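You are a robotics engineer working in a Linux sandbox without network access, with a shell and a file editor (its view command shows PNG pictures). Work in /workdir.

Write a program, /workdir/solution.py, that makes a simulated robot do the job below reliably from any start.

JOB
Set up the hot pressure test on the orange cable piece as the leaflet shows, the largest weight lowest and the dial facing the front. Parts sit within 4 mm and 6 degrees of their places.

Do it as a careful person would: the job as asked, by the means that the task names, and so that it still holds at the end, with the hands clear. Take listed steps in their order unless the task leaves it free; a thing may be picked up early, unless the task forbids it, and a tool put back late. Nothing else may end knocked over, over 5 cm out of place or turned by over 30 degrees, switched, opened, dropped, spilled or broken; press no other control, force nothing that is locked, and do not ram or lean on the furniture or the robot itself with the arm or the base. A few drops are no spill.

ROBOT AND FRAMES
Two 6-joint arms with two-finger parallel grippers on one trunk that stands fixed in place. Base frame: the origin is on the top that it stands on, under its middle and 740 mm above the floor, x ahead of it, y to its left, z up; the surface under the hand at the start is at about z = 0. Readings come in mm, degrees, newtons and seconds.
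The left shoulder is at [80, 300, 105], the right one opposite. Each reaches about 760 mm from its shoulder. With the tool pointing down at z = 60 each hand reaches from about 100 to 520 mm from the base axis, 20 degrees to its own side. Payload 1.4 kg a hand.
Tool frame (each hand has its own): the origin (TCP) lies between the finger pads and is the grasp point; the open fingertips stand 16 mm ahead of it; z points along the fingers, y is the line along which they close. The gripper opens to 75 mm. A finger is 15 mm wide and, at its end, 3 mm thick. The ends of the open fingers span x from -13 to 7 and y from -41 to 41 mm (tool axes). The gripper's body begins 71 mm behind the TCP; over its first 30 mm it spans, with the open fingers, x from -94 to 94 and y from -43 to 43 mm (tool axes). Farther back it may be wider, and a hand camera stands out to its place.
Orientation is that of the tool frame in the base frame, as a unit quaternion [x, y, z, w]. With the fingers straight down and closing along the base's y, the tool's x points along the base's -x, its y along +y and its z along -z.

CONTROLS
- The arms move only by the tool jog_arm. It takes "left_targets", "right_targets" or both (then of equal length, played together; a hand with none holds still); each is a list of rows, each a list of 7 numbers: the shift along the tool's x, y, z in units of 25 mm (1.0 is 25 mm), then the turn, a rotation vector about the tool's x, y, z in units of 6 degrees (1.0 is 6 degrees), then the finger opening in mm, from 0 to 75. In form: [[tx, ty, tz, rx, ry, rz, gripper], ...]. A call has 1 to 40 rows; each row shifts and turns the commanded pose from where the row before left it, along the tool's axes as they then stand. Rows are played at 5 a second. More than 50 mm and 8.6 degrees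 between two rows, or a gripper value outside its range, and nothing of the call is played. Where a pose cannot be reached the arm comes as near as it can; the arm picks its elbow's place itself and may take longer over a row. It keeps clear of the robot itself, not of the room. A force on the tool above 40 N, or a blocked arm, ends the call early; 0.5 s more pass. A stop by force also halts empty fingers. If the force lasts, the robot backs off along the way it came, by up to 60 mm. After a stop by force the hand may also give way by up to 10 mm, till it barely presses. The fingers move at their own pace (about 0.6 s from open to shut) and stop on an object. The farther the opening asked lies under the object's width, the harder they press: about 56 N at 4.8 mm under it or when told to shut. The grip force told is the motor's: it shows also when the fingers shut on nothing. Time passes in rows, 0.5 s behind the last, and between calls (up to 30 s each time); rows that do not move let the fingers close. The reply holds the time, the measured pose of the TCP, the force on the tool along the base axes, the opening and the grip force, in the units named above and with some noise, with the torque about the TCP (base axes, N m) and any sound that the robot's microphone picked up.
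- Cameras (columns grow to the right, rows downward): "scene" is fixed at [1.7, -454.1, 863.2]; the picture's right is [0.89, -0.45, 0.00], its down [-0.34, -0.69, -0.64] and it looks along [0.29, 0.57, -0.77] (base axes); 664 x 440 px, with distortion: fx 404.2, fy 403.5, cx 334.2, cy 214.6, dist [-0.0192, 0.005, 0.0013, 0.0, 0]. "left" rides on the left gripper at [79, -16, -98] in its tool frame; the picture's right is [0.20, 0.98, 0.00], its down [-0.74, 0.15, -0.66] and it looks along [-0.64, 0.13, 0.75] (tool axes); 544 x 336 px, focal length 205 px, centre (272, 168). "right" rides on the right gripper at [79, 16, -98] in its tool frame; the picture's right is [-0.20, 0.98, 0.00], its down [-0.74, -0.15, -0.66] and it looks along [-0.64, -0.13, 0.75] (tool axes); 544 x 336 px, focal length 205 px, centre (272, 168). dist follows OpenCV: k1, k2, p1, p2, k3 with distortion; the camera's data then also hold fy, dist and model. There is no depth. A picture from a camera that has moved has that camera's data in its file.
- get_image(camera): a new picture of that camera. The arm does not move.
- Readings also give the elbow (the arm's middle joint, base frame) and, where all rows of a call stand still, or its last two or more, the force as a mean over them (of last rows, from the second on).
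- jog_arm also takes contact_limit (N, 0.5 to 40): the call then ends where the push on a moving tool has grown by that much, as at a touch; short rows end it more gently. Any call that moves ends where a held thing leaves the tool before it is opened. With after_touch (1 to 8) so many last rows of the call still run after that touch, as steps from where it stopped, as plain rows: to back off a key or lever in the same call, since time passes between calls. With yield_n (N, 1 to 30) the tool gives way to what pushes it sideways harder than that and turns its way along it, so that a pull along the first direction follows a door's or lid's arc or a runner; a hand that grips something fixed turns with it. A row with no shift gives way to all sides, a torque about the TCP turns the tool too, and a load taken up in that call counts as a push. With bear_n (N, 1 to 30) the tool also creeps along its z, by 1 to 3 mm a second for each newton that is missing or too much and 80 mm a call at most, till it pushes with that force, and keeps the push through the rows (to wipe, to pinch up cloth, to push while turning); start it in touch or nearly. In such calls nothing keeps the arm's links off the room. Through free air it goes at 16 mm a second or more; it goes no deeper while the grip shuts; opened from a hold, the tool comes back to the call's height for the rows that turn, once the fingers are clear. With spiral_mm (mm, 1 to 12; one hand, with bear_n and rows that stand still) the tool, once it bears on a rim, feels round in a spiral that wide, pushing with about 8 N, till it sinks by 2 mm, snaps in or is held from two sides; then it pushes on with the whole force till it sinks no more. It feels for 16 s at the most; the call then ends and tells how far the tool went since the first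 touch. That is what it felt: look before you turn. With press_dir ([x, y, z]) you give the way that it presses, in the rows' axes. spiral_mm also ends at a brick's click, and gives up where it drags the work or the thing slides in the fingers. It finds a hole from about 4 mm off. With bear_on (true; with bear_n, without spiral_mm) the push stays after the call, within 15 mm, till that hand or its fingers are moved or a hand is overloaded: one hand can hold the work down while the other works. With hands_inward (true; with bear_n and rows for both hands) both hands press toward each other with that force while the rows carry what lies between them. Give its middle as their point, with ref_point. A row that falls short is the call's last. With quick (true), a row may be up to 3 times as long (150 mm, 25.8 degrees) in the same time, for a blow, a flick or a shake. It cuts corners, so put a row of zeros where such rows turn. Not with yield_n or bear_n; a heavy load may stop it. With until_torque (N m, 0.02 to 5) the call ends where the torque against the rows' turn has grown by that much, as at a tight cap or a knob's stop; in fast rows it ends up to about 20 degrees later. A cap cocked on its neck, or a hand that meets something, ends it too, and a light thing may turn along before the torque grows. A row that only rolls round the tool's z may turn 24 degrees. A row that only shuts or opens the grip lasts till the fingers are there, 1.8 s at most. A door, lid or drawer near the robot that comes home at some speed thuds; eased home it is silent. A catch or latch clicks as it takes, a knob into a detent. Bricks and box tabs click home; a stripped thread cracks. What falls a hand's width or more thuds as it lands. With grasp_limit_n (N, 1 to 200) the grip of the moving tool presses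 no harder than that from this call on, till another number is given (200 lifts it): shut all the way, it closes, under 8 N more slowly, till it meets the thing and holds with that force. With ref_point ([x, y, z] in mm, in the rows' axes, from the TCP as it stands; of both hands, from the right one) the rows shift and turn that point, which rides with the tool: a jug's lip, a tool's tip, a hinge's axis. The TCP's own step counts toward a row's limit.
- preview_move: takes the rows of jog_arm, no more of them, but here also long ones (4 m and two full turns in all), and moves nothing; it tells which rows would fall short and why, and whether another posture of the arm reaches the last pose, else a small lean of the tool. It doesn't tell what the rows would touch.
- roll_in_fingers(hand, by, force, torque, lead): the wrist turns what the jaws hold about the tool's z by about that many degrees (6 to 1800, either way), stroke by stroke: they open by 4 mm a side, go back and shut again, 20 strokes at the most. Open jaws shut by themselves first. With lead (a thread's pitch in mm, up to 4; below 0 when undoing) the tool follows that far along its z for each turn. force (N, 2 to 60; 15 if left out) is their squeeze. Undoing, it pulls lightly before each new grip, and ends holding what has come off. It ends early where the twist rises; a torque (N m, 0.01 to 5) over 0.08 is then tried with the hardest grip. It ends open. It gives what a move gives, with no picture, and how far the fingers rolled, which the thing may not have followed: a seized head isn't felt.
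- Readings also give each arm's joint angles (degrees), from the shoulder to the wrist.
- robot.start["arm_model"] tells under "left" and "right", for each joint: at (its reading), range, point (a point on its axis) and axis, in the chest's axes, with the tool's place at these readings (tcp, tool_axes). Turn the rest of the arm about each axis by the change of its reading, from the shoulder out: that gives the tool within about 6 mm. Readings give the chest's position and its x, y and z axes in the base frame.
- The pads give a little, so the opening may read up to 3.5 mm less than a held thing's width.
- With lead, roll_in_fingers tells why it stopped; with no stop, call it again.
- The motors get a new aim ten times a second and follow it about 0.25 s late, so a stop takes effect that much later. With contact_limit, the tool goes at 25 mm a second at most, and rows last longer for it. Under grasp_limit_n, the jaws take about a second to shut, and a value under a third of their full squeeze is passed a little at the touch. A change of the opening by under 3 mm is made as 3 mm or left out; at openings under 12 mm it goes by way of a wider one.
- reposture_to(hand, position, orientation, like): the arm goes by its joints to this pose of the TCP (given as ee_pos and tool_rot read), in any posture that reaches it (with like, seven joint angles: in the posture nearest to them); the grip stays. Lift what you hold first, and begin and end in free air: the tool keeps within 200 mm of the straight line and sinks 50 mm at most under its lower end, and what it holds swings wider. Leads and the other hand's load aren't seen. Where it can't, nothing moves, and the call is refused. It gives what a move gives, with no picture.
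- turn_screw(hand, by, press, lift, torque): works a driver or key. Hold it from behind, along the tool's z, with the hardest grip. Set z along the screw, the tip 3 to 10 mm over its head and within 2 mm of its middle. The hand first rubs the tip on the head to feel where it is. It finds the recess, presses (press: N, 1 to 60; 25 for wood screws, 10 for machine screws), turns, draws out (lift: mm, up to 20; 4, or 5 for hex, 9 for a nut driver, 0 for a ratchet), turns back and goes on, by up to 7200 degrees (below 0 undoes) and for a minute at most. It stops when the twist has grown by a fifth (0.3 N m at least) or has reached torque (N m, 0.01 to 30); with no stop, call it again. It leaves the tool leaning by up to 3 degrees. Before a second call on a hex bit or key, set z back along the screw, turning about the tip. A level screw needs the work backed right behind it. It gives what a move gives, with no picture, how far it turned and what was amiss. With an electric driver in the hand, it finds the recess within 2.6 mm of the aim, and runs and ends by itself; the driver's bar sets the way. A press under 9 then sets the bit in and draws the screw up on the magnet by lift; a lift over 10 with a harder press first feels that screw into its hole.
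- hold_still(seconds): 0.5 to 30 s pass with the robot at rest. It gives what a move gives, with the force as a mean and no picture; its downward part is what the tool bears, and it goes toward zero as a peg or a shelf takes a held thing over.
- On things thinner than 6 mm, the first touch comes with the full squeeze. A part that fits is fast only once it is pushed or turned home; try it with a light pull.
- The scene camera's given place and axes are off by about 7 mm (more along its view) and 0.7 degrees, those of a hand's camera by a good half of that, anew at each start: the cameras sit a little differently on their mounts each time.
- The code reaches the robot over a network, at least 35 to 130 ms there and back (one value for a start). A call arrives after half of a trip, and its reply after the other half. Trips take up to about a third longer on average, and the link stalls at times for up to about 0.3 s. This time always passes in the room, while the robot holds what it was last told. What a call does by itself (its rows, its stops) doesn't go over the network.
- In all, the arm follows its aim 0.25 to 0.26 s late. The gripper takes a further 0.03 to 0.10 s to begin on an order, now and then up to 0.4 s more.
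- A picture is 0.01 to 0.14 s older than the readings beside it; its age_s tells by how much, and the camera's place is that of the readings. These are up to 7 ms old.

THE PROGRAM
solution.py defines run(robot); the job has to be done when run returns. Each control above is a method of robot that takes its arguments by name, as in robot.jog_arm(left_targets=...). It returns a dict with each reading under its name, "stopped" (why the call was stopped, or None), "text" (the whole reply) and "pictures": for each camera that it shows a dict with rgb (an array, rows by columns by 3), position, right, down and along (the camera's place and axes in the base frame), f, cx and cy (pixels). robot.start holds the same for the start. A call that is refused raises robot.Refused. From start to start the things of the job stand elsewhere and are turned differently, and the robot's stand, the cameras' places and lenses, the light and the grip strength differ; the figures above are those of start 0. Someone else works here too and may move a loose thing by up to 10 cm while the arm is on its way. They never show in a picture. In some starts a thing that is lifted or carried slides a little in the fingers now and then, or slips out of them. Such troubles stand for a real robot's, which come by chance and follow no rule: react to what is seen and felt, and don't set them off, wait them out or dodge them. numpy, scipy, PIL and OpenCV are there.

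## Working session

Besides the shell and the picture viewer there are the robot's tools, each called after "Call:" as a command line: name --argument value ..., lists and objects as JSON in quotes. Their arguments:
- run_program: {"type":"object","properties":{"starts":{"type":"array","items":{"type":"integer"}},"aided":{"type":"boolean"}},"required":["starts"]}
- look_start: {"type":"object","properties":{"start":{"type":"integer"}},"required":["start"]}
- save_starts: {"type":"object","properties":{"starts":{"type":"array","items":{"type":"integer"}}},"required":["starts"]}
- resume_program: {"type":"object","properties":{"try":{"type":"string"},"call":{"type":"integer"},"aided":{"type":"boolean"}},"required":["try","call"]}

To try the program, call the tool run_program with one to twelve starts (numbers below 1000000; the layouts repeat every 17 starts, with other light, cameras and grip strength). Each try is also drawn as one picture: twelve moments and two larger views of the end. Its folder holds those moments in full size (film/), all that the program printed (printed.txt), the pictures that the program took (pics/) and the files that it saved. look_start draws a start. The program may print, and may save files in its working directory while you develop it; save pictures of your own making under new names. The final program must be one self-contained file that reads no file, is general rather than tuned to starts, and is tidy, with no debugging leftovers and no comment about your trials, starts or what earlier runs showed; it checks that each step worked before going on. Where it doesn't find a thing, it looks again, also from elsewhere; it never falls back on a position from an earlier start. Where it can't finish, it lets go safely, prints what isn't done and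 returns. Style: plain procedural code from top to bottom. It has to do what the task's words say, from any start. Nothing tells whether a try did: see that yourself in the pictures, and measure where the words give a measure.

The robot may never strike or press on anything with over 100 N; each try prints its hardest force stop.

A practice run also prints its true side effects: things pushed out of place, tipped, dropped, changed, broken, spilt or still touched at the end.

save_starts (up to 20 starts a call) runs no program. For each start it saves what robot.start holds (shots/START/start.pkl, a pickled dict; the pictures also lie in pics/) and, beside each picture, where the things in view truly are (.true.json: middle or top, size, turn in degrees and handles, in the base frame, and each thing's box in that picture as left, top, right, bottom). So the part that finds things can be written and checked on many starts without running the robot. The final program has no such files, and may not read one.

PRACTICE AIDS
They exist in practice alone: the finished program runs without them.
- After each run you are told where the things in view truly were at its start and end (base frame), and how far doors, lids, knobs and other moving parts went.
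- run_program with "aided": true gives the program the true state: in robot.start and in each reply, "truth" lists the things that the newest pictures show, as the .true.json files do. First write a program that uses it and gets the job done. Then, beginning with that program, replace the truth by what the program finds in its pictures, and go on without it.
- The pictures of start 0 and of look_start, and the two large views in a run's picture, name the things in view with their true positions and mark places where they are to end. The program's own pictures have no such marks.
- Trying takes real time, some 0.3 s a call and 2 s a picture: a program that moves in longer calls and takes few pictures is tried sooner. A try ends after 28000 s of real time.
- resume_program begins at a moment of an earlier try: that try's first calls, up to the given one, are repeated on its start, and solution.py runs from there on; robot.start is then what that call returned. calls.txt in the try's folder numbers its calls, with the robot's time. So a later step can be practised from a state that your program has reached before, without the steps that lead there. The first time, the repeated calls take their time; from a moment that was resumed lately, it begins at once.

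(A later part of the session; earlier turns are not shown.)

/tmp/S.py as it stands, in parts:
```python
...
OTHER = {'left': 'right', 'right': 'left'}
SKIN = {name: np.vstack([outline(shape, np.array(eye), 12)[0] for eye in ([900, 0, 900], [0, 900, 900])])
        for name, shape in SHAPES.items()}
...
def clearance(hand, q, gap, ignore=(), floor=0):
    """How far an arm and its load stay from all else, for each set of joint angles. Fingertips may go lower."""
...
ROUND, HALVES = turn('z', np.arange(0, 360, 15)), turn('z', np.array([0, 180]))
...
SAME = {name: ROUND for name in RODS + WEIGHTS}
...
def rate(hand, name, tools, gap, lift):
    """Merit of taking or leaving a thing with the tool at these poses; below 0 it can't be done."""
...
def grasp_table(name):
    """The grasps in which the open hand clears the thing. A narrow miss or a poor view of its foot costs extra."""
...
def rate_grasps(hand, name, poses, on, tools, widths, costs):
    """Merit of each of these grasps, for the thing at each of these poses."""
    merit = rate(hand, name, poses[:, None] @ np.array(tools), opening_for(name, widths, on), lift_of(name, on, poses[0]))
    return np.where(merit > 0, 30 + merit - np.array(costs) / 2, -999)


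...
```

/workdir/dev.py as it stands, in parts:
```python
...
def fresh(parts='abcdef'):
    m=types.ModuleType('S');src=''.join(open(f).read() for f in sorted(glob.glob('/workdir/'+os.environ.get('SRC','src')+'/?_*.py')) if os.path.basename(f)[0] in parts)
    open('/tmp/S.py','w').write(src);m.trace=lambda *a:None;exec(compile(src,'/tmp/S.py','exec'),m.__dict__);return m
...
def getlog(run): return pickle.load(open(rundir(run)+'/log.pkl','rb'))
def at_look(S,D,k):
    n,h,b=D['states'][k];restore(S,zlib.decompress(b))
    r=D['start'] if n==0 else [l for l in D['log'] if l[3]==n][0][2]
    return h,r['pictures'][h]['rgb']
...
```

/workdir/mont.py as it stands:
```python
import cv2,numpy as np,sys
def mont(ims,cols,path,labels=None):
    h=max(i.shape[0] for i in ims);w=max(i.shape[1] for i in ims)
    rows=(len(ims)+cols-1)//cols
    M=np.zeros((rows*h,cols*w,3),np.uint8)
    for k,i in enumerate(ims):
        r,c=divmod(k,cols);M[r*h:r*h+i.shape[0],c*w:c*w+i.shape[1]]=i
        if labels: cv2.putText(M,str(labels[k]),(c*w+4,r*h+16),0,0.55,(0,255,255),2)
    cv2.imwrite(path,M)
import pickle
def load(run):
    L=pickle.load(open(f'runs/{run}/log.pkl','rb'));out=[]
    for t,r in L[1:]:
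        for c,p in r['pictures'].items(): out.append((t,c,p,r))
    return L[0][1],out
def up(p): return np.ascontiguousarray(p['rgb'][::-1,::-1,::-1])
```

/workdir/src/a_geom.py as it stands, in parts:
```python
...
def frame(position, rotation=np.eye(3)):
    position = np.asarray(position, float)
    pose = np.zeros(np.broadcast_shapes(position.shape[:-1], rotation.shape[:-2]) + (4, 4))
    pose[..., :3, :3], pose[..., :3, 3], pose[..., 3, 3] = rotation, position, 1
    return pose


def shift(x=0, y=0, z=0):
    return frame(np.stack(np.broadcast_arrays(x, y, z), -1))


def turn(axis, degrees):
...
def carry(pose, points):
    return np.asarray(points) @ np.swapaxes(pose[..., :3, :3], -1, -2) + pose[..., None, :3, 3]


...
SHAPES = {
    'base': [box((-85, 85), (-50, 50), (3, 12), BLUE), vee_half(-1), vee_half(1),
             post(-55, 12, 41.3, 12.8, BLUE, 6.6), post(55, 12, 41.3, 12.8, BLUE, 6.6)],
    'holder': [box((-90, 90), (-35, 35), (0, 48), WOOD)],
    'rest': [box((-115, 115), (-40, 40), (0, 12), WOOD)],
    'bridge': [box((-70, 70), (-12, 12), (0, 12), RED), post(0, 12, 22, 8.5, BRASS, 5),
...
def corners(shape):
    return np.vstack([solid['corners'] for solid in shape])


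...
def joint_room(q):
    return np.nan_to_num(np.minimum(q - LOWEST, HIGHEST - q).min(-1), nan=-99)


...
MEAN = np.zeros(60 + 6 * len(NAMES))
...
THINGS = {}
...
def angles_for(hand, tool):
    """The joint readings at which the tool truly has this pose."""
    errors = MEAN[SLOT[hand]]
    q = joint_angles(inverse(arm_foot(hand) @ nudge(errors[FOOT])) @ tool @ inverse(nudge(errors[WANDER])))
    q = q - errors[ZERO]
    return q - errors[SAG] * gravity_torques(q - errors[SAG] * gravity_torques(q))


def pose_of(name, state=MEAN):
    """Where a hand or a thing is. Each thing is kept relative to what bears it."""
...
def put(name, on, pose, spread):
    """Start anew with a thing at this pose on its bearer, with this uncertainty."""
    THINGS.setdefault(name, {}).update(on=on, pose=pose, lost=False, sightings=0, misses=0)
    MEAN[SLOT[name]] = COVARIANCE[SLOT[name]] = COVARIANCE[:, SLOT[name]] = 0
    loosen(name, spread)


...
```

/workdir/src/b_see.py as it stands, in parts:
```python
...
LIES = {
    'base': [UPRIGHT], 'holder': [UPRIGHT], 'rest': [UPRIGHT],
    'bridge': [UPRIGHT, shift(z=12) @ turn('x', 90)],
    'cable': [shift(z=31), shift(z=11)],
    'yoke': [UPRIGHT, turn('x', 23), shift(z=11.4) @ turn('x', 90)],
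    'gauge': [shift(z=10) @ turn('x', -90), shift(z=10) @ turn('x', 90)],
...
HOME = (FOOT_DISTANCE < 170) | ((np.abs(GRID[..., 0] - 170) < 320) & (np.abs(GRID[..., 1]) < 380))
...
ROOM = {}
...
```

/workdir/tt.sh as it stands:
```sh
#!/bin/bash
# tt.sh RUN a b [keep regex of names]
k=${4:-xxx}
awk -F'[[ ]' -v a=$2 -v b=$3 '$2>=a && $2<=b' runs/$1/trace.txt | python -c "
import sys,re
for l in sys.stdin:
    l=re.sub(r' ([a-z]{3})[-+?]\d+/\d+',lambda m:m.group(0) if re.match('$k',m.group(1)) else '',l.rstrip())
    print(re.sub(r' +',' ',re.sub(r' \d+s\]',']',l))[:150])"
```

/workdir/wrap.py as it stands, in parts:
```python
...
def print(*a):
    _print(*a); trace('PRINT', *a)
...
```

Call:
run_program --starts '[104,105,106,107,108,109,110,111,112,113,114,115]'

```text
start 104: the program ran to its end; ended at 631 s after 317 calls; force stops 0; side effects: none; picture: runs/025_start104/film.png
truly, at the start (base frame, mm): guide rod middle [422.0, 333.0, 83.0], turned -66.0 degrees; guide rod middle [442.0, 287.0, 83.0], turned -66.0 degrees; cable test piece middle [379.0, -313.0, 31.0], turned 0.0 degrees; load yoke middle [163.0, 10.0, 37.0], turned 103.0 degrees; large ring weight middle [289.0, -199.0, 6.0], turned -79.0 degrees; medium ring weight middle [179.0, 19.0, 5.0], turned -120.0 degrees; small ring weight middle [214.0, -145.0, 4.0], turned -98.0 degrees; gauge bridge middle [197.0, 205.0, 11.0], turned 79.0 degrees; dent gauge middle [469.0, 23.0, 10.0], turned 142.0 degrees; drilled plywood holder middle [446.0, 278.0, 24.0], turned -66.0 degrees; plywood yoke rest middle [379.0, -225.0, 17.0], turned -90.0 degrees; pressure rig base middle [300.0, 80.0, 22.0], turned -90.0 degrees; leaflet middle [661.0, 123.0, 133.0], turned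 -91.0 degrees
truly, at the end (base frame, mm): guide rod middle [300.0, 25.0, 91.0], turned -120.0 degrees; guide rod middle [300.0, 135.0, 91.0], turned -90.0 degrees; cable test piece middle [301.0, 80.0, 46.0], turned -180.0 degrees; load yoke middle [299.0, 80.0, 94.0], turned 90.0 degrees; large ring weight middle [299.0, 81.0, 86.0], turned 76.0 degrees; medium ring weight middle [299.0, 80.0, 97.0], turned -164.0 degrees; small ring weight middle [299.0, 80.0, 106.0], turned -74.0 degrees; gauge bridge middle [300.0, 80.0, 160.0], turned 90.0 degrees; dent gauge middle [300.0, 80.0, 185.0], turned -90.0 degrees; plywood yoke rest middle [379.0, -226.0, 17.0], turned -90.0 degrees; drilled plywood holder middle [446.0, 278.0, 24.0], turned -66.0 degrees; pressure rig base middle [300.0, 80.0, 22.0], turned -90.0 degrees
The test is set up.

start 105: the program ran to its end; ended at 1044 s after 463 calls; force stops 0; side effects: none; picture: runs/025_start105/film.png
truly, at the start (base frame, mm): guide rod middle [408.0, 367.0, 83.0], turned -99.0 degrees; guide rod middle [400.0, 317.0, 83.0], turned -99.0 degrees; cable test piece middle [442.0, -343.0, 31.0], turned 6.0 degrees; load yoke middle [199.0, -310.0, 37.0], turned -89.0 degrees; large ring weight middle [333.0, -258.0, 6.0], turned -80.0 degrees; medium ring weight middle [404.0, -69.0, 5.0], turned -153.0 degrees; small ring weight middle [256.0, -198.0, 4.0], turned -99.0 degrees; gauge bridge middle [265.0, 325.0, 11.0], turned 22.0 degrees; dent gauge middle [463.0, 57.0, 10.0], turned 34.0 degrees; drilled plywood holder middle [398.0, 308.0, 24.0], turned -99.0 degrees; plywood yoke rest middle [433.0, -256.0, 17.0], turned -84.0 degrees; pressure rig base middle [300.0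, 30.0, 22.0], turned -90.0 degrees; leaflet middle [610.0, 13.0, 133.0], turned -89.0 degrees
truly, at the end (base frame, mm): guide rod middle [301.0, 85.0, 91.0], turned -165.0 degrees; guide rod middle [300.0, -25.0, 91.0], turned 135.0 degrees; cable test piece middle [299.0, 30.0, 46.0], turned 0.0 degrees; load yoke middle [300.0, 30.0, 94.0], turned 90.0 degrees; large ring weight middle [300.0, 29.0, 86.0], turned 70.0 degrees; medium ring weight middle [300.0, 29.0, 97.0], turned -92.0 degrees; small ring weight middle [300.0, 29.0, 106.0], turned -57.0 degrees; gauge bridge middle [301.0, 30.0, 160.0], turned -91.0 degrees; dent gauge middle [301.0, 30.0, 185.0], turned -89.0 degrees; drilled plywood holder middle [398.0, 307.0, 24.0], turned -99.0 degrees; plywood yoke rest middle [433.0, -256.0, 17.0], turned -84.0 degrees; pressure rig base middle [300.0, 30.0, 22.0], turned -90.0 degrees
The right arm stopped: stopped in row 5 (right hand): the held thing left the tool; the commanded pose is now the measured one
The small weight slipped out of the fingers.
The test is set up.

start 106: the program ran to its end; ended at 830 s after 475 calls; force stops 0; side effects: none; picture: runs/025_start106/film.png
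truly, at the start (base frame, mm): guide rod middle [695.0, -137.0, 83.0], turned -166.0 degrees; guide rod middle [647.0, -149.0, 83.0], turned -166.0 degrees; cable test piece middle [133.0, -101.0, 31.0], turned -103.0 degrees; load yoke middle [77.0, 81.0, 37.0], turned 171.0 degrees; large ring weight middle [247.0, 19.0, 6.0], turned -155.0 degrees; medium ring weight middle [342.0, 58.0, 5.0], turned 139.0 degrees; small ring weight middle [146.0, 135.0, 4.0], turned -174.0 degrees; gauge bridge middle [621.0, 105.0, 11.0], turned -73.0 degrees; dent gauge middle [418.0, -156.0, 10.0], turned -59.0 degrees; leaflet middle [366.0, -373.0, 133.0], turned -176.0 degrees; plywood yoke rest middle [219.0, -121.0, 17.0], turned 167.0 degrees; pressure rig base middle [480.0, 0.0, 22.0], turned 180.0 degrees; drilled plywood holder middle [637.0, -151.0, 24.0], turned -166.0 degrees
truly, at the end (base frame, mm): guide rod middle [535.0, 0.0, 91.0], turned -89.0 degrees; guide rod middle [425.0, 0.0, 91.0], turned -150.0 degrees; cable test piece middle [480.0, 0.0, 46.0], turned 90.0 degrees; load yoke middle [480.0, 0.0, 94.0], turned 0.0 degrees; large ring weight middle [480.0, 1.0, 86.0], turned -64.0 degrees; medium ring weight middle [480.0, 1.0, 97.0], turned 91.0 degrees; small ring weight middle [481.0, 0.0, 106.0], turned -180.0 degrees; gauge bridge middle [480.0, 0.0, 160.0], turned 0.0 degrees; dent gauge middle [480.0, -1.0, 185.0], turned -179.0 degrees; pressure rig base middle [480.0, 0.0, 22.0], turned -180.0 degrees; plywood yoke rest middle [219.0, -120.0, 17.0], turned 167.0 degrees; drilled plywood holder middle [632.0, -152.0, 24.0], turned -165.0 degrees
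The outer rod did not go in.
The medium weight did not go in.
The test is set up.

start 107: the program ran to its end; ended at 1093 s after 577 calls; force stops 0; side effects: none; picture: runs/025_start107/film.png
truly, at the start (base frame, mm): guide rod middle [351.0, 41.0, 83.0], turned -127.0 degrees; guide rod middle [321.0, 1.0, 83.0], turned -127.0 degrees; cable test piece middle [315.0, -559.0, 31.0], turned 8.0 degrees; load yoke middle [129.0, -678.0, 12.0], turned -154.0 degrees; large ring weight middle [150.0, -474.0, 6.0], turned 42.0 degrees; medium ring weight middle [140.0, -387.0, 5.0], turned -76.0 degrees; small ring weight middle [153.0, -577.0, 4.0], turned -100.0 degrees; gauge bridge middle [-22.0, -159.0, 11.0], turned -83.0 degrees; dent gauge middle [345.0, -205.0, 10.0], turned 154.0 degrees; leaflet middle [537.0, -282.0, 133.0], turned -98.0 degrees; plywood yoke rest middle [302.0, -472.0, 17.0], turned -82.0 degrees; pressure rig base middle [200.0, -220.0, 22.0], turned -90.0 degrees; drilled plywood holder middle [315.0, -7.0, 24.0], turned -127.0 degrees
truly, at the end (base frame, mm): guide rod middle [200.0, -165.0, 91.0], turned -166.0 degrees; guide rod middle [200.0, -275.0, 91.0], turned 151.0 degrees; cable test piece middle [200.0, -220.0, 46.0], turned 0.0 degrees; load yoke middle [199.0, -220.0, 94.0], turned -90.0 degrees; large ring weight middle [199.0, -219.0, 86.0], turned -128.0 degrees; medium ring weight middle [199.0, -219.0, 97.0], turned -9.0 degrees; small ring weight middle [199.0, -220.0, 106.0], turned -16.0 degrees; gauge bridge middle [200.0, -220.0, 160.0], turned -90.0 degrees; dent gauge middle [199.0, -220.0, 185.0], turned -90.0 degrees; plywood yoke rest middle [302.0, -472.0, 17.0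], turned -82.0 degrees; pressure rig base middle [200.0, -220.0, 22.0], turned -90.0 degrees; leaflet middle [537.0, -282.0, 133.0], turned -98.0 degrees
The inner rod did not go in.
The right arm stopped: stopped in row 5 (right hand): the held thing left the tool; the commanded pose is now the measured one
The large weight slipped out of the fingers.
The right arm stopped: out of reach
The right arm stopped: stopped in row 6 (right hand): the held thing left the tool; the commanded pose is now the measured one
The gauge slipped out of the fingers.
The gauge did not go in.
The test is set up.

start 108: the program ran to its end; ended at 582 s after 326 calls; force stops 0; side effects: none; picture: runs/025_start108/film.png
truly, at the start (base frame, mm): guide rod middle [268.0, 423.0, 83.0], turned -80.0 degrees; guide rod middle [277.0, 374.0, 83.0], turned -80.0 degrees; cable test piece middle [379.0, -252.0, 31.0], turned -26.0 degrees; load yoke middle [508.0, -136.0, 40.0], turned 112.0 degrees; large ring weight middle [215.0, -200.0, 6.0], turned -105.0 degrees; medium ring weight middle [156.0, -53.0, 5.0], turned -65.0 degrees; small ring weight middle [283.0, -186.0, 4.0], turned -107.0 degrees; gauge bridge middle [378.0, 466.0, 11.0], turned 96.0 degrees; dent gauge middle [183.0, 66.0, 10.0], turned 90.0 degrees; plywood yoke rest middle [418.0, -174.0, 17.0], turned -116.0 degrees; drilled plywood holder middle [279.0, 364.0, 24.0], turned -80.0 degrees; pressure rig base middle [300.0, 80.0, 22.0], turned -90.0 degrees
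truly, at the end (base frame, mm): guide rod middle [300.0, 135.0, 91.0], turned -135.0 degrees; cable test piece middle [299.0, 80.0, 46.0], turned 0.0 degrees; load yoke middle [301.0, 80.0, 94.0], turned 90.0 degrees; large ring weight middle [301.0, 80.0, 86.0], turned -117.0 degrees; medium ring weight middle [300.0, 80.0, 97.0], turned -72.0 degrees; small ring weight middle [301.0, 79.0, 106.0], turned -64.0 degrees; gauge bridge middle [300.0, 80.0, 160.0], turned -90.0 degrees; dent gauge middle [299.0, 80.0, 185.0], turned -91.0 degrees; drilled plywood holder middle [278.0, 364.0, 24.0], turned -80.0 degrees; plywood yoke rest middle [410.0, -173.0, 17.0], turned -113.0 degrees; pressure rig base middle [300.0, 80.0, 22.0], turned -90.0 degrees
The outer rod did not go in.
The test is set up.

start 109: the program ran to its end; ended at 790 s after 413 calls; force stops 0; side effects: none; picture: runs/025_start109/film.png
truly, at the start (base frame, mm): guide rod middle [427.0, 356.0, 83.0], turned -103.0 degrees; guide rod middle [416.0, 307.0, 83.0], turned -103.0 degrees; cable test piece middle [433.0, -282.0, 31.0], turned 10.0 degrees; load yoke middle [299.0, -87.0, 37.0], turned -69.0 degrees; large ring weight middle [167.0, -188.0, 6.0], turned -101.0 degrees; medium ring weight middle [218.0, -61.0, 5.0], turned -62.0 degrees; small ring weight middle [300.0, -306.0, 4.0], turned 179.0 degrees; gauge bridge middle [146.0, 68.0, 11.0], turned 73.0 degrees; dent gauge middle [466.0, 105.0, 10.0], turned -153.0 degrees; drilled plywood holder middle [414.0, 297.0, 24.0], turned -103.0 degrees; plywood yoke rest middle [418.0, -196.0, 17.0], turned -80.0 degrees; pressure rig base middle [300.0, 80.0, 22.0], turned -90.0 degrees; leaflet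 middle [657.0, 63.0, 133.0], turned -96.0 degrees
truly, at the end (base frame, mm): guide rod middle [300.0, 135.0, 91.0], turned -135.0 degrees; guide rod middle [300.0, 25.0, 91.0], turned 90.0 degrees; cable test piece middle [299.0, 80.0, 46.0], turned 0.0 degrees; load yoke middle [300.0, 80.0, 94.0], turned -90.0 degrees; large ring weight middle [301.0, 80.0, 86.0], turned -84.0 degrees; medium ring weight middle [301.0, 80.0, 97.0], turned -75.0 degrees; small ring weight middle [300.0, 80.0, 106.0], turned -119.0 degrees; gauge bridge middle [299.0, 80.0, 160.0], turned 90.0 degrees; dent gauge middle [298.0, 80.0, 185.0], turned -87.0 degrees; drilled plywood holder middle [413.0, 297.0, 24.0], turned -102.0 degrees; plywood yoke rest middle [418.0, -195.0, 17.0], turned -80.0 degrees; pressure rig base middle [300.0, 80.0, 22.0], turned -90.0 degrees
Not done: gauge not in place.

start 110: the program ran to its end; ended at 612 s after 321 calls; force stops 0; side effects: none; picture: runs/025_start110/film.png
truly, at the start (base frame, mm): guide rod middle [384.0, 388.0, 83.0], turned -96.0 degrees; guide rod middle [379.0, 338.0, 83.0], turned -96.0 degrees; cable test piece middle [411.0, -268.0, 31.0], turned 0.0 degrees; load yoke middle [405.0, 131.0, 37.0], turned 66.0 degrees; large ring weight middle [220.0, -166.0, 6.0], turned -24.0 degrees; medium ring weight middle [161.0, 24.0, 5.0], turned -96.0 degrees; small ring weight middle [286.0, -256.0, 4.0], turned -63.0 degrees; gauge bridge middle [125.0, 137.0, 11.0], turned -2.0 degrees; dent gauge middle [238.0, 392.0, 10.0], turned 170.0 degrees; drilled plywood holder middle [378.0, 328.0, 24.0], turned -96.0 degrees; plywood yoke rest middle [411.0, -180.0, 17.0], turned -90.0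 degrees; pressure rig base middle [300.0, 80.0, 22.0], turned -90.0 degrees; leaflet middle [629.0, 63.0, 133.0], turned -88.0 degrees
truly, at the end (base frame, mm): guide rod middle [300.0, 135.0, 91.0], turned -149.0 degrees; guide rod middle [300.0, 25.0, 91.0], turned -150.0 degrees; cable test piece middle [299.0, 80.0, 46.0], turned 0.0 degrees; load yoke middle [300.0, 80.0, 94.0], turned 90.0 degrees; large ring weight middle [299.0, 80.0, 86.0], turned -20.0 degrees; medium ring weight middle [299.0, 80.0, 97.0], turned -101.0 degrees; small ring weight middle [299.0, 79.0, 106.0], turned -54.0 degrees; gauge bridge middle [300.0, 80.0, 160.0], turned -90.0 degrees; dent gauge middle [300.0, 80.0, 185.0], turned -92.0 degrees; drilled plywood holder middle [378.0, 328.0, 24.0], turned -96.0 degrees; plywood yoke rest middle [412.0, -180.0, 17.0], turned -90.0 degrees; pressure rig base middle [300.0, 80.0, 22.0], turned -90.0 degrees
The inner rod did not go in.
The test is set up.

start 111: the program ran to its end; ended at 579 s after 243 calls; force stops 0; side effects: none; picture: runs/025_start111/film.png
truly, at the start (base frame, mm): guide rod middle [475.0, 226.0, 83.0], turned -110.0 degrees; guide rod middle [458.0, 179.0, 83.0], turned -110.0 degrees; cable test piece middle [402.0, -371.0, 31.0], turned -5.0 degrees; load yoke middle [138.0, 22.0, 37.0], turned -122.0 degrees; large ring weight middle [180.0, -256.0, 6.0], turned -139.0 degrees; medium ring weight middle [199.0, -159.0, 5.0], turned -85.0 degrees; small ring weight middle [301.0, -282.0, 4.0], turned -104.0 degrees; gauge bridge middle [305.0, 155.0, 11.0], turned 60.0 degrees; dent gauge middle [167.0, 126.0, 10.0], turned -99.0 degrees; plywood yoke rest middle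 [410.0, -283.0, 17.0], turned -95.0 degrees; drilled plywood holder middle [455.0, 170.0, 24.0], turned -110.0 degrees; pressure rig base middle [300.0, -20.0, 22.0], turned -90.0 degrees; leaflet middle [659.0, -1.0, 133.0], turned -91.0 degrees
truly, at the end (base frame, mm): guide rod middle [300.0, 35.0, 91.0], turned -150.0 degrees; guide rod middle [300.0, -74.0, 91.0], turned -166.0 degrees; cable test piece middle [300.0, -20.0, 46.0], turned 0.0 degrees; load yoke middle [300.0, -19.0, 94.0], turned -90.0 degrees; large ring weight middle [139.0, -345.0, 6.0], turned -149.0 degrees; medium ring weight middle [199.0, -159.0, 5.0], turned -85.0 degrees; small ring weight middle [301.0, -282.0, 4.0], turned -104.0 degrees; gauge bridge middle [305.0, 155.0, 11.0], turned 60.0 degrees; dent gauge middle [167.0, 126.0, 10.0], turned -99.0 degrees; plywood yoke rest middle [410.0, -283.0, 17.0], turned -95.0 degrees; drilled plywood holder middle [455.0, 170.0, 24.0], turned -110.0 degrees; pressure rig base middle [300.0, -20.0, 22.0], turned -90.0 degrees
Not done: large weight, medium weight, small weight, bridge, gauge not in place.

start 112: the program ran to its end; ended at 688 s after 367 calls; force stops 0; side effects: none; picture: runs/025_start112/film.png
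truly, at the start (base frame, mm): guide rod middle [264.0, 509.0, 83.0], turned -61.0 degrees; guide rod middle [288.0, 465.0, 83.0], turned -61.0 degrees; cable test piece middle [469.0, -196.0, 31.0], turned 12.0 degrees; load yoke middle [449.0, 198.0, 37.0], turned 153.0 degrees; large ring weight middle [186.0, 12.0, 6.0], turned -106.0 degrees; medium ring weight middle [301.0, -28.0, 5.0], turned 52.0 degrees; small ring weight middle [273.0, -210.0, 4.0], turned -55.0 degrees; gauge bridge middle [205.0, 315.0, 11.0], turned -4.0 degrees; dent gauge middle [545.0, 396.0, 10.0], turned -105.0 degrees; pressure rig base middle [300.0, 180.0, 22.0], turned -90.0 degrees; drilled plywood holder middle [293.0, 457.0, 24.0], turned -61.0 degrees; plywood yoke rest middle [450.0, -110.0, 17.0], turned -78.0 degrees; leaflet middle [675.0, 112.0, 133.0], turned -93.0 degrees
truly, at the end (base frame, mm): guide rod middle [300.0, 235.0, 91.0], turned -119.0 degrees; guide rod middle [300.0, 125.0, 91.0], turned -134.0 degrees; cable test piece middle [298.0, 180.0, 46.0], turned 0.0 degrees; load yoke middle [299.0, 180.0, 94.0], turned 90.0 degrees; large ring weight middle [299.0, 180.0, 86.0], turned -146.0 degrees; medium ring weight middle [299.0, 180.0, 97.0], turned 34.0 degrees; small ring weight middle [298.0, 180.0, 106.0], turned -6.0 degrees; gauge bridge middle [300.0, 180.0, 160.0], turned 90.0 degrees; dent gauge middle [300.0, 180.0, 185.0], turned -91.0 degrees; drilled plywood holder middle [293.0, 457.0, 24.0], turned -61.0 degrees; pressure rig base middle [300.0, 180.0, 22.0], turned -90.0 degrees; plywood yoke rest middle [451.0, -110.0, 17.0], turned -78.0 degrees
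The outer rod did not go in.
The test is set up.

start 113: the program ran to its end; ended at 759 s after 400 calls; force stops 0; side effects: none; picture: runs/025_start113/film.png
truly, at the start (base frame, mm): guide rod middle [299.0, 375.0, 83.0], turned -54.0 degrees; guide rod middle [329.0, 335.0, 83.0], turned -54.0 degrees; cable test piece middle [329.0, -361.0, 31.0], turned -13.0 degrees; load yoke middle [338.0, -194.0, 49.0], turned 151.0 degrees; large ring weight middle [140.0, -189.0, 6.0], turned -80.0 degrees; medium ring weight middle [216.0, -145.0, 5.0], turned 149.0 degrees; small ring weight middle [194.0, -338.0, 4.0], turned -71.0 degrees; gauge bridge middle [72.0, 158.0, 11.0], turned -1.0 degrees; dent gauge middle [402.0, 20.0, 10.0], turned 80.0 degrees; drilled plywood holder middle [335.0, 327.0, 24.0], turned -54.0 degrees; plywood yoke rest middle [348.0, -275.0, 17.0], turned -103.0 degrees; leaflet middle [610.0, 99.0, 133.0], turned -92.0 degrees; pressure rig base middle [250.0, 30.0, 22.0], turned -90.0 degrees
truly, at the end (base frame, mm): guide rod middle [249.0, -25.0, 91.0], turned -57.0 degrees; guide rod middle [250.0, 85.0, 91.0], turned -107.0 degrees; cable test piece middle [250.0, 30.0, 46.0], turned 0.0 degrees; load yoke middle [249.0, 30.0, 94.0], turned 90.0 degrees; large ring weight middle [249.0, 30.0, 86.0], turned -63.0 degrees; medium ring weight middle [249.0, 30.0, 97.0], turned 151.0 degrees; small ring weight middle [248.0, 30.0, 106.0], turned 100.0 degrees; gauge bridge middle [249.0, 30.0, 160.0], turned -91.0 degrees; dent gauge middle [249.0, 30.0, 185.0], turned -90.0 degrees; drilled plywood holder middle [335.0, 326.0, 24.0], turned -54.0 degrees; plywood yoke rest middle [348.0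, -275.0, 17.0], turned -103.0 degrees; pressure rig base middle [250.0, 30.0, 22.0], turned -90.0 degrees
The outer rod did not go in.
The outer rod did not go in.
The outer rod did not go in.
The inner rod did not go in.
The right arm stopped: stopped in row 40 (right hand): the held thing left the tool; the commanded pose is now the measured one
The large weight slipped out of the fingers.
The test is set up.

start 114: the program ran to its end; ended at 703 s after 399 calls; force stops 0; side effects: none; picture: runs/025_start114/film.png
truly, at the start (base frame, mm): guide rod middle [446.0, 275.0, 83.0], turned -69.0 degrees; guide rod middle [464.0, 228.0, 83.0], turned -69.0 degrees; cable test piece middle [450.0, -261.0, 31.0], turned -5.0 degrees; load yoke middle [198.0, -145.0, 37.0], turned -88.0 degrees; large ring weight middle [263.0, -173.0, 6.0], turned -86.0 degrees; medium ring weight middle [270.0, -71.0, 5.0], turned 147.0 degrees; small ring weight middle [364.0, -198.0, 4.0], turned -31.0 degrees; gauge bridge middle [482.0, 394.0, 11.0], turned 149.0 degrees; dent gauge middle [252.0, 311.0, 10.0], turned 167.0 degrees; drilled plywood holder middle [467.0, 219.0, 24.0], turned -69.0 degrees; plywood yoke rest middle [458.0, -174.0, 17.0], turned -95.0 degrees; pressure rig base middle [300.0, 80.0, 22.0], turned -90.0 degrees; leaflet middle [677.0, 143.0, 133.0], turned -89.0 degrees
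truly, at the end (base frame, mm): guide rod middle [300.0, 25.0, 91.0], turned -101.0 degrees; guide rod middle [300.0, 135.0, 91.0], turned -105.0 degrees; cable test piece middle [299.0, 80.0, 46.0], turned 0.0 degrees; load yoke middle [299.0, 80.0, 94.0], turned -90.0 degrees; large ring weight middle [300.0, 81.0, 86.0], turned -39.0 degrees; medium ring weight middle [299.0, 80.0, 97.0], turned 146.0 degrees; small ring weight middle [299.0, 80.0, 106.0], turned 28.0 degrees; gauge bridge middle [300.0, 80.0, 160.0], turned 90.0 degrees; dent gauge middle [301.0, 80.0, 185.0], turned -91.0 degrees; drilled plywood holder middle [467.0, 219.0, 24.0], turned -69.0 degrees; pressure rig base middle [300.0, 80.0, 22.0], turned -90.0 degrees; plywood yoke rest middle [459.0, -170.0, 17.0], turned -95.0 degrees
The left arm stopped: stopped in row 5 (left hand): the held thing left the tool; the commanded pose is now the measured one
The large weight slipped out of the fingers.
The left arm stopped: stopped in row 3 (left hand): the held thing left the tool; the commanded pose is now the measured one
The large weight slipped out of the fingers.
The left arm stopped: stopped in row 5 (left hand): the held thing left the tool; the commanded pose is now the measured one
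The large weight slipped out of the fingers.
The left arm stopped: stopped in row 5 (left hand): the held thing left the tool; the commanded pose is now the measured one
The medium weight slipped out of the fingers.
The right arm stopped: stopped in row 6 (right hand): the held thing left the tool; the commanded pose is now the measured one
The gauge slipped out of the fingers.
The test is set up.

start 115: the program ran to its end; ended at 816 s after 364 calls; force stops 0; side effects: none; picture: runs/025_start115/film.png
truly, at the start (base frame, mm): guide rod middle [382.0, 151.0, 83.0], turned -52.0 degrees; guide rod middle [413.0, 111.0, 83.0], turned -52.0 degrees; cable test piece middle [371.0, -503.0, 31.0], turned -12.0 degrees; load yoke middle [223.0, -304.0, 39.0], turned -154.0 degrees; large ring weight middle [176.0, -388.0, 6.0], turned -99.0 degrees; medium ring weight middle [261.0, -291.0, 5.0], turned -7.0 degrees; small ring weight middle [255.0, -387.0, 4.0], turned 18.0 degrees; gauge bridge middle [160.0, 46.0, 11.0], turned -30.0 degrees; dent gauge middle [186.0, -159.0, 10.0], turned 0.0 degrees; plywood yoke rest middle [389.0, -417.0, 17.0], turned -102.0 degrees; drilled plywood holder middle [419.0, 103.0, 24.0], turned -52.0 degrees; pressure rig base middle [300.0, -120.0, 22.0], turned -90.0 degrees; leaflet middle [651.0, -134.0, 133.0], turned -92.0 degrees
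truly, at the end (base frame, mm): guide rod middle [300.0, -65.0, 91.0], turned -74.0 degrees; guide rod middle [300.0, -175.0, 91.0], turned -135.0 degrees; cable test piece middle [298.0, -120.0, 46.0], turned 0.0 degrees; load yoke middle [301.0, -120.0, 94.0], turned 90.0 degrees; large ring weight middle [301.0, -120.0, 86.0], turned 125.0 degrees; medium ring weight middle [301.0, -120.0, 97.0], turned 136.0 degrees; small ring weight middle [301.0, -121.0, 106.0], turned 89.0 degrees; gauge bridge middle [300.0, -120.0, 160.0], turned -90.0 degrees; dent gauge middle [300.0, -120.0, 185.0], turned -89.0 degrees; plywood yoke rest middle [389.0, -418.0, 17.0], turned -102.0 degrees; pressure rig base middle [300.0, -120.0, 22.0], turned -90.0 degrees; drilled plywood holder middle [418.0, 103.0, 24.0], turned -52.0 degrees
The test is set up.
```

```bash
cd /workdir; ./tt.sh 025_start111 150 400 'lar' | cut -c1-130; ./tt.sh 025_start109 290 500 'gau|bri' | cut -c1-130
```

```text
[150] strayed yoke [ -0.3 -0.2 -18. ] 114.69 -21.34 0.84
[150] look 44 l
[150] over [-2.8 2.4 15.1 1.2 2.1 0.3]
[153] look 45 l
[153] over [-0.7 0.7 10.1 0.1 0.2 -0. ]
[161] lag [-0.7 0.2 -1.1] [ 1.9 -2.8 -0.6]
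[162] lag [-0.7 0.4 -1.5] [ 0.9 -2.3 -0.3]
[163] lag [-0.3 0.5 -1.3] [ 1.6 -2.3 -0.6]
[164] lag [-0. 0.6 -1. ] [ 2.2 -2.1 -0.4]
[165] lag [ 0.3 -0.2 2.3] [ 2. -3.3 1.1]
[166] look 46 l
[166] down [ 0.4 -0.4 0.2 0.2 -0.2 -0. ] [ 2. -3.3 1.1]
[170] look 47 l
[170] seated? yoke [ 0.3 -0.1 0.2 -1.8 -0.7 -0.1]
[170] seated? yoke [ 0.3 -0.1 0.2 -1.8 -0.7 -0.1]
[170] direct large weight 38 89.89
[170] plan large weight left 52 base lean 38.61
[174] look 48 l lar+98/86
[174] pick large weight off [-0.2 0.1 0. -0.1 -0. 0.5] to go [-22.1 -35.7 -67. 1.1 0.8 0.6]
[181] look 49 l lar+97/51
[181] pick large weight off [-45.4 -96. 0.5 -1.4 0.3 0.3] to go [-45.4 -96.9 2.3 -1.5 0.3 -0.3]
[182] direct large weight 38 -947.11
[182] via -999.0 102.12 [ 270. -390. 0.]
[185] look 50 l lar+94/25
[185] direct large weight 38 -946.99
[185] via -999.0 102.25 [140. -10. 0.]
[188] look 51 l
[188] direct large weight 38 -946.99
[188] via -999.0 102.24 [140. -10. 0.]
[191] look 52 r lar+98/57
[191] direct large weight 38 -947.0
[191] via -999.0 102.24 [140. -10. 0.]
[194] look 53 l lar+97/28
[196] look 54 l lar+98/22
[196] direct large weight 38 -946.98
[196] via -999.0 102.26 [140. -10. 0.]
[200] look 55 r lar+93/50
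[200] direct large weight 38 -946.99
[200] via -999.0 102.25 [140. -10. 0.]
[202] look 56 r lar+78/59
[202] direct large weight 38 -946.99
[202] via -999.0 102.25 [140. -10. 0.]
[205] look 57 l lar+96/26
[205] direct large weight 36 -947.02
[205] via -999.0 102.23 [140. -10. 0.]
[208] look 58 r lar+93/63
[208] direct large weight 36 -947.01
[208] via -999.0 102.23 [140. -10. 0.]
[210] look 59 r lar+98/49
[210] direct large weight 36 -947.01
[210] via -999.0 102.23 [140. -10. 0.]
[213] look 60 l lar+98/18
[216] look 61 l lar+98/28
[216] direct large weight 36 -947.01
[216] via -999.0 102.23 [140. -10. 0.]
[218] look 62 l lar+94/24
[218] direct large weight 36 -947.03
[218] via -999.0 102.21 [140. -10. 0.]
[221] look 63 r lar+99/48
[221] direct large weight 36 -947.03
[221] via -999.0 102.21 [140. -10. 0.]
[223] look 64 r lar+98/43
[223] direct large weight 36 -947.03
[223] via -999.0 102.21 [140. -10. 0.]
[225] look 65 r lar+98/43
[225] direct large weight 36 -947.02
[225] via -999.0 102.22 [140. -10. 0.]
[228] look 66 l lar+98/31
[228] direct large weight 36 -947.03
[228] via -999.0 102.22 [140. -10. 0.]
[230] look 67 l lar+96/21
[233] look 68 l lar+98/26
[233] direct large weight 36 -947.02
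[233] via -999.0 102.22 [140. -10. 0.]
[235] look 69 l lar+98/32
[235] direct large weight 36 -947.02
[235] via -999.0 102.22 [140. -10. 0.]
[238] look 70 l lar+94/23
[238] direct large weight 36 -947.02
[238] via -999.0 102.22 [140. -10. 0.]
[241] look 71 r lar+83/47
[243] seated? outer rod [ 0.1 0.6 -2.6 -0.1 0.5 -0. ]
[243] seated? inner rod [ 0.1 -0.4 -2.6 -0.3 0.5 0.1]
[243] seated? cable [-0.1 0. -0.4 0.2 0.2 -0.1]
[243] seated? yoke [ 0.4 0. 0. -2. -0.5 -0. ]
[243] PRINT Not done: large weight, medium weight, small weight, bridge, gauge not in place.
[243] end
[290] strayed gauge [-8.5 0. 1.8] 37.89 15.1 0.72
[290] look 82 l gau+72/101
[290] down [ 1.6 -0.6 -0.6 0.1 0.1 0. ] [ 3. -1. 0.2]
[294] look 83 l gau+74/132
[294] seated? medium weight [ 1.6 -0. -0.8 0.6 0.3 0. ]
[294] seated? medium weight [ 1.6 -0. -0.8 0.6 0.3 0. ]
[294] direct small weight 56 100.63
[294] plan small weight right 32 base lean 19.29
[297] look 84 r
[297] pick small weight off [ 0.1 0.8 0.2 -0.1 0. -0.1] to go [ 23.9 -5.4 -70.5 -0.9 0.9 0.4]
[303] look 85 r
[303] pick small weight off [ 0.1 0.7 0.2 -0.2 -0. 0.2] to go [ 0.9 -1.9 0.3 -0.3 -0.2 0.2]
[306] gap 30.2 32
[308] look 86 r
[308] insert small weight merit 20.82 [0. 0.]
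[311] look 87 r gau+82/129
[311] over [-0.5 2.6 27.1 0.4 -0.2 0.4]
[314] look 88 r gau+77/105
[314] over [-0.8 0.1 10. -0.4 -0. -0. ]
[320] lag [ 0.1 -0.1 -1.3] [1. 2.4 1.2]
[321] lag [ 0.1 -0. 0.8] [1.1 2.7 2.2]
[322] look 89 r gau+80/83
[322] down [ 0.3 0.8 -0.4 -0.1 0.1 -0.1] [1.1 2.7 2.2]
[326] look 90 r gau+84/118
[326] seated? small weight [ 0.5 0.6 -0.6 -0.5 0.6 -0.1]
[326] seated? small weight [ 0.5 0.6 -0.6 -0.5 0.6 -0.1]
[326] direct bridge 60 106.77
[326] plan bridge right 17 base lean 35.99
[330] look 91 r bri+91/242 gau+78/48
[330] pick bridge off [ 0. 0. 0. -0.1 -0.4 0. ] to go [ 10.1 42.3 -61.2 -0.4 0. 0.2]
[333] look 92 r bri+65/273 gau+72/33
[333] pick bridge off [ 0.2 0.1 0. -0.1 -0.4 0. ] to go [ 0.5 -1.9 -1. -0. 0.1 -0.3]
[336] gap 17.0 17
[338] look 93 r gau+72/72 bri+66/175
[340] look 94 r gau+80/67 bri+68/177
[340] insert bridge merit 26.25 [0. 0.]
[342] strayed bridge [-0. 0. 0.] 68.01 44.62 0.86
[342] look 95 r gau+61/94 bri+86/191
[344] watch [128.2 -84.9 188.6] [ 0.5 -0.6 -0.6]
[345] look 96 l bri+94/65
[345] over [ 1. -4.5 24.5 -2. 1.9 -0.7]
[350] look 97 l bri+97/60
[351] look 98 r gau+64/91 bri+83/183
[351] over [ 1.6 -1.1 8.7 -0.4 0.2 -0.2]
[356] lag [0.3 0. 1.8] [2.1 2.5 0.3]
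[357] look 99 l bri+94/61
[358] look 100 r gau+72/116 bri+83/188
[358] down [ 1.4 0.7 0.9 0.2 -0.2 -0.1] [2.1 2.5 0.3]
[362] look 101 r bri+90/230 gau+59/81
[362] seated? bridge [ 2.6 0.2 0.1 0.2 -1.6 -0.3]
[362] seated? bridge [ 2.6 0.2 0.1 0.2 -1.6 -0.3]
[362] direct gauge 1391 76.8
[362] via 89.95 76.42 [290. 440. 10.]
[362] plan gauge left 53 base lean 0.36
[366] look 102 l gau+77/240
[366] pick gauge off [-0.3 0.1 0.3 -0.2 0.1 -0. ] to go [ 1.9 4.1 -48. 0.2 -0.4 0. ]
[372] look 103 l gau+60/301
[372] pick gauge off [-0.5 0.2 0.4 -0.3 0.3 -0. ] to go [-0.3 1.6 2.8 -0.2 -0.2 -0. ]
[376] gap 52.8 53
[378] look 104 l gau+57/249
[380] look 105 l gau+60/251
[380] insert gauge merit 16.35 [0. 0.]
[382] look 106 l bri+88/81 gau+50/250
[383] watch [108.7 -93.5 174.2] [ 0.4 0.8 -0.4]
[384] strayed gauge [ 0. -0. 0.] 20.72 -24.39 0.8
[384] look 107 r bri+92/160 gau+80/32
[384] over [-0.1 -2. 24.8 0.2 -0.9 -0.5]
[389] look 108 r bri+94/161 gau+92/31
[390] look 109 l bri+84/162 gau+48/242
[390] over [ 3.6 4. 8. -0.3 1.1 -1.1]
[396] lag [-0.2 -0.9 -2.3] [ 0.3 0.2 -1.4]
[397] look 110 r bri+91/105 gau+78/21
[397] entered [-0.5 -0.9 -2.1]
[398] lag [ 0.1 -2. 1.6] [1.3 0.4 0.3]
[399] look 111 r bri+91/64 gau+55/44
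[400] look 112 l bri+76/283 gau+56/228
[400] down [ 1.6 -0.5 1.3 -0.8 -0.3 0.3] [1.3 0.4 0.3]
[404] arm doubted left [0. 0. 0. 0.1]
[404] look 113 l bri-4/168 gau-12/208
[405] watch [-64.5 -72.5 218.1] [ 0. -0.5 -0.9]
[406] look 114 l bri+56/148 gau+95/53
[407] watch [126.5 -90.1 199. ] [ 0.8 0.4 -0.5]
[408] look 115 r bri+93/122 gau+77/123
[408] seated? gauge [ 0.3 0.4 -0.2 0. -1.6 1.8]
[408] seated? gauge [ 0.3 0.4 -0.2 0. -1.6 1.8]
[411] strayed gauge [0. 0. 0.] 24.33 12.42 0.85
[411] look 116 r bri+93/98 gau+85/50
[413] seated? outer rod [ 0.6 0.6 -2.1 0.1 0.5 -0.1]
[413] seated? inner rod [ 0.1 -0.2 -2.4 0.1 0.6 0. ]
[413] seated? cable [-0.8 -0. -0.4 0.4 0.2 -0.3]
[413] seated? yoke [ 1.2 -0. -0.4 0.3 0.2 -0.1]
[413] seated? large weight [ 1.7 -0.2 -0.1 0.3 1. 0. ]
[413] seated? medium weight [ 1. 0.1 -0.6 -0.1 1.2 0. ]
[413] seated? small weight [ 0.3 0.2 0. -0.3 0.6 -0.1]
[413] seated? bridge [ 1.6 0.3 0.3 0.1 -0.9 -0.1]
[413] seated? gauge [ 0.2 0.4 0.5 -0.3 -0.8 16.1]
[413] PRINT Not done: gauge not in place.
[413] end
```

View /workdir/runs/025_start111/film.png

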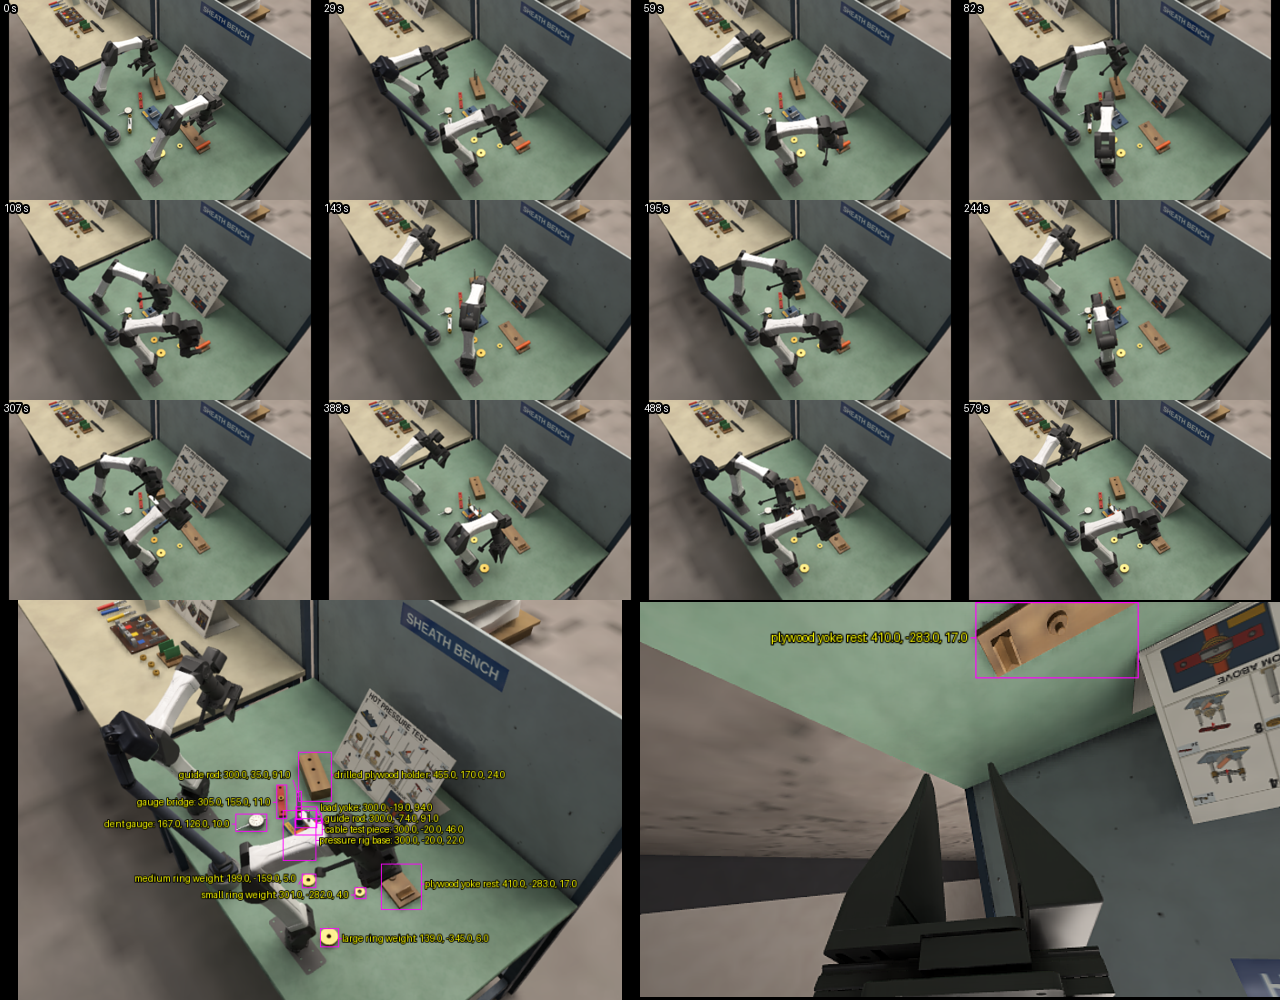

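```bash
cd /workdir; export OMP_NUM_THREADS=1; cat > t32.py <<'EOF'
from dev import *
S=fresh();D=getlog('025_start111');h,rgb=at_look(S,D,58)
name='large weight';P=S.pose_of(name);print(P[:3,3],S.err if 0 else '')
for hand in('right','left'):
  for g,w,c in S.grasp_table(name):
    tools=P@S.ROUND@g
    q=S.angles_for(hand,tools);room=S.joint_room(q)
    lean=np.degrees(np.arccos(-g[2,2]))*np.sign(g[0,2]+1e-9)
    ok=room>-3
    if not ok.any(): print(hand,round(lean),'none',room.max());continue
    cl=S.clearance(hand,q[ok],72,[name,S.OTHER[hand]])
    k=np.argmax(np.minimum(cl,room[ok]*3))
    print(hand,round(lean),'n',ok.sum(),'room',room[ok][k].round(1),'clear',cl[k].round(1),q[ok][k].round(0),'best clear',cl.max().round(1),'rate',S.rate(hand,name,tools,72,30).max().round(1))
EOF
python t32.py
```

```text
[ 135.38 -347.29    0.1 ] 
right -30 n 23 room 21.6 clear 1.0 [-46.   7. 137.  66.   3.  12.] best clear 1.0 rate -10.9
right -25 n 23 room 23.4 clear -6.3 [-45.   2. 139.  65.   3.  13.] best clear -6.3 rate -16.3
right -20 n 23 room 25.3 clear -8.3 [-52.  -6. 144.  63.   4.  21.] best clear -8.3 rate -18.3
right -15 n 23 room 26.4 clear -8.6 [-50. -12. 146.  62.   3.  23.] best clear -8.6 rate -18.6
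right -10 n 21 room 27.1 clear -8.8 [-48. -18. 148.  61.   1.  26.] best clear -8.8 rate -18.8
right -5 n 21 room 25.2 clear -9.4 [-45. -24. 150.  60.  -1.  29.] best clear -9.4 rate -19.4
right 0 n 19 room 23.3 clear -10.3 [-42. -30. 152.  60.  -3.  32.] best clear -10.3 rate -20.3
right 5 n 19 room 21.7 clear -14.9 [-38. -36. 153.  60.  -6.  36.] best clear -14.9 rate -27.4
right 10 n 17 room 20.3 clear -21.6 [-32. -42. 155.  59.  -8.  27.] best clear -21.6 rate -33.6
right 15 n 16 room 18.7 clear -19.9 [-27. -48. 156.  60. -11.  31.] best clear -19.9 rate -34.0
right 20 n 15 room 17.1 clear -33.3 [-34. -55. 158.  61.   8. -33.] best clear -33.3 rate -47.8
right 25 n 13 room 15.8 clear -37.5 [-42. -60. 159.  63.  14. -40.] best clear -37.5 rate -51.2
right 30 n 12 room -1.9 clear -38.8 [ -56.  -32.  153.   75.   23. -120.] best clear -38.8 rate -59.2
right 35 n 11 room 0.8 clear -41.0 [ -67.  -33.  154.   75.   28. -117.] best clear -41.0 rate -99.0
right 40 n 8 room 1.7 clear -49.1 [ -80.  -36.  157.   77.   33. -116.] best clear -49.1 rate -99.0
right -85 n 22 room 22.3 clear -119.1 [119.  63. 153.  48. -20.  -1.] best clear -119.1 rate -99.0
right -85 n 19 room 23.8 clear -118.2 [121.  62. 151.  51. -19.  -1.] best clear -118.2 rate -99.0
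right 60 none -30.366749368742745
right 60 none -33.46067967614127
right 85 none -56.799899924533435
right 85 none -57.060130451129936
right 110 none -158.96972789283336
right 110 none -157.45023738770402
left -30 none -37.040335045028854
left -25 none -53.24574075715725
left -20 none -99.0
left -15 none -99.0
left -10 none -99.0
left -5 none -99.0
left 0 none -99.0
left 5 none -99.0
left 10 none -99.0
left 15 none -99.0
left 20 none -99.0
left 25 none -99.0
left 30 none -99.0
left 35 none -99.0
left 40 none -99.0
left -85 none -47.77066617855951
left -85 none -47.13317279442364
left 60 n 6 room 48.7 clear -36.1 [-76.  62.  51.  13. -36.  26.] best clear -36.1 rate -99.0
left 60 n 6 room 51.3 clear -31.6 [-76.  60.  54.  12. -37.  26.] best clear -31.6 rate -99.0
left 85 n 8 room 35.6 clear -92.0 [-87.  55.  91. -52.  13.  -1.] best clear -92.0 rate -99.0
left 85 n 8 room 34.1 clear -91.2 [-87.  54.  94. -54.  13.  -1.] best clear -91.2 rate -99.0
left 110 n 7 room -2.3 clear -134.1 [-82.  73.  86. -90.  -6.  -2.] best clear -134.1 rate -99.0
left 110 n 4 room -2.1 clear -137.1 [-93.  75.  81. -90.  32.  13.] best clear -137.1 rate -99.0
```

```bash
cd /workdir; export OMP_NUM_THREADS=1; cat > t33.py <<'EOF'
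from dev import *
S=fresh();D=getlog('025_start111');h,rgb=at_look(S,D,58)
names=sys.argv[1].split(',')
S.ROOM['space']=np.full(S.HOME.shape,500.)
for n in list(S.THINGS): del S.THINGS[n]
S.MEAN[:]=0
for name in names:
  name=[n for n in S.NAMES if n.startswith(name)][0]
  print(name,len(S.grasp_table(name)))
  lies={'cable':S.LIES[name][1:],'yoke':S.LIES[name][1:],'gauge':S.LIES[name]}.get(name,S.LIES[name][:1])
  e=S.corners(S.SHAPES[name]);mid=(e.min(0)+e.max(0))/2
  for lie in lies:
    lie=S.frame(-(lie[:3]@[*mid,1])*[1,1,0])@lie
    for x in range(200,-41,-20):
        row=''
        for y in range(-120,-481,-20):
            n=ok=0
            for yaw in ([0] if 'weight' in name else (0,90,180,270) if name in('gauge','yoke') else (0,45,90,135)):
                P=S.shift(x,y,0)@S.turn('z',yaw)@lie;pts=S.carry(P,S.SKIN[name])
                if np.hypot(pts[:,0]-60,pts[:,1]+300).min()<52 or ((np.abs(pts[:,0]-60)<36)&(np.abs(pts[:,1]+300)<100)).any(): continue
                S.put(name,None,P,np.zeros(6));n+=1
                tools,widths,costs=zip(*S.grasp_table(name))
                ok+=any(S.rate_grasps(hand,name,P@S.SAME[name],None,tools,widths,costs).max()>0 for hand in('right','left'))
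            row+=' #' if not n else ' .' if ok==n else ' %d'%(n-ok)
        print('%4d'%x,row,flush=True)
    S.THINGS.pop(name)
EOF
time python t33.py large,small
```

```text
large weight 23
 200  . . . . . . . . . . . . . . . . . . .
 180  . . . . . . . . . . . . . . . . . . .
 160  . . . . . . . . . . . . . . . . . . .
 140  . . . . . . . 1 1 1 1 1 . . . . . . .
 120  . . . . # # # # # # # # # # # . . . .
 100  . . . # # # # # # # # # # # # # . . .
  80  . . . # # # # # # # # # # # # # . . .
  60  . . . # # # # # # # # # # # # # . . .
  40  . . . # # # # # # # # # # # # # . . .
  20  . . . # # # # # # # # # # # # # . . .
   0  . . . . . # # # # # # # # # # . . . .
 -20  . . . . . . . 1 1 1 1 1 1 . . . . . .
 -40  . . . . . . . . . 1 1 1 . . . . . . .
small weight 23
 200  . . . . . . . . . . . . . . . . . . .
 180  . . . . . . . . . . . . . . . . . . .
 160  . . . . . . . . . . . . . . . . . . .
 140  . . . . . . . 1 1 1 1 . . . . . . . .
 120  . . . . . . 1 1 # # # 1 1 1 . . . . .
 100  . . . . # # # # # # # # # # # . . . .
  80  . . . . # # # # # # # # # # # . . . .
  60  . . . 1 # # # # # # # # # # # 1 . . .
  40  . . . 1 # # # # # # # # # # # . . . .
  20  . . . . # # # # # # # # # # # . . . .
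   0  . . . . . 1 1 1 # # # 1 1 1 . . . . .
 -20  . . . . . . . . 1 1 1 1 1 . . . . . .
 -40  . . . . . . . . . . 1 . . . . . . . .
real	0m55.856s
user	0m51.213s
sys	0m4.503s
```

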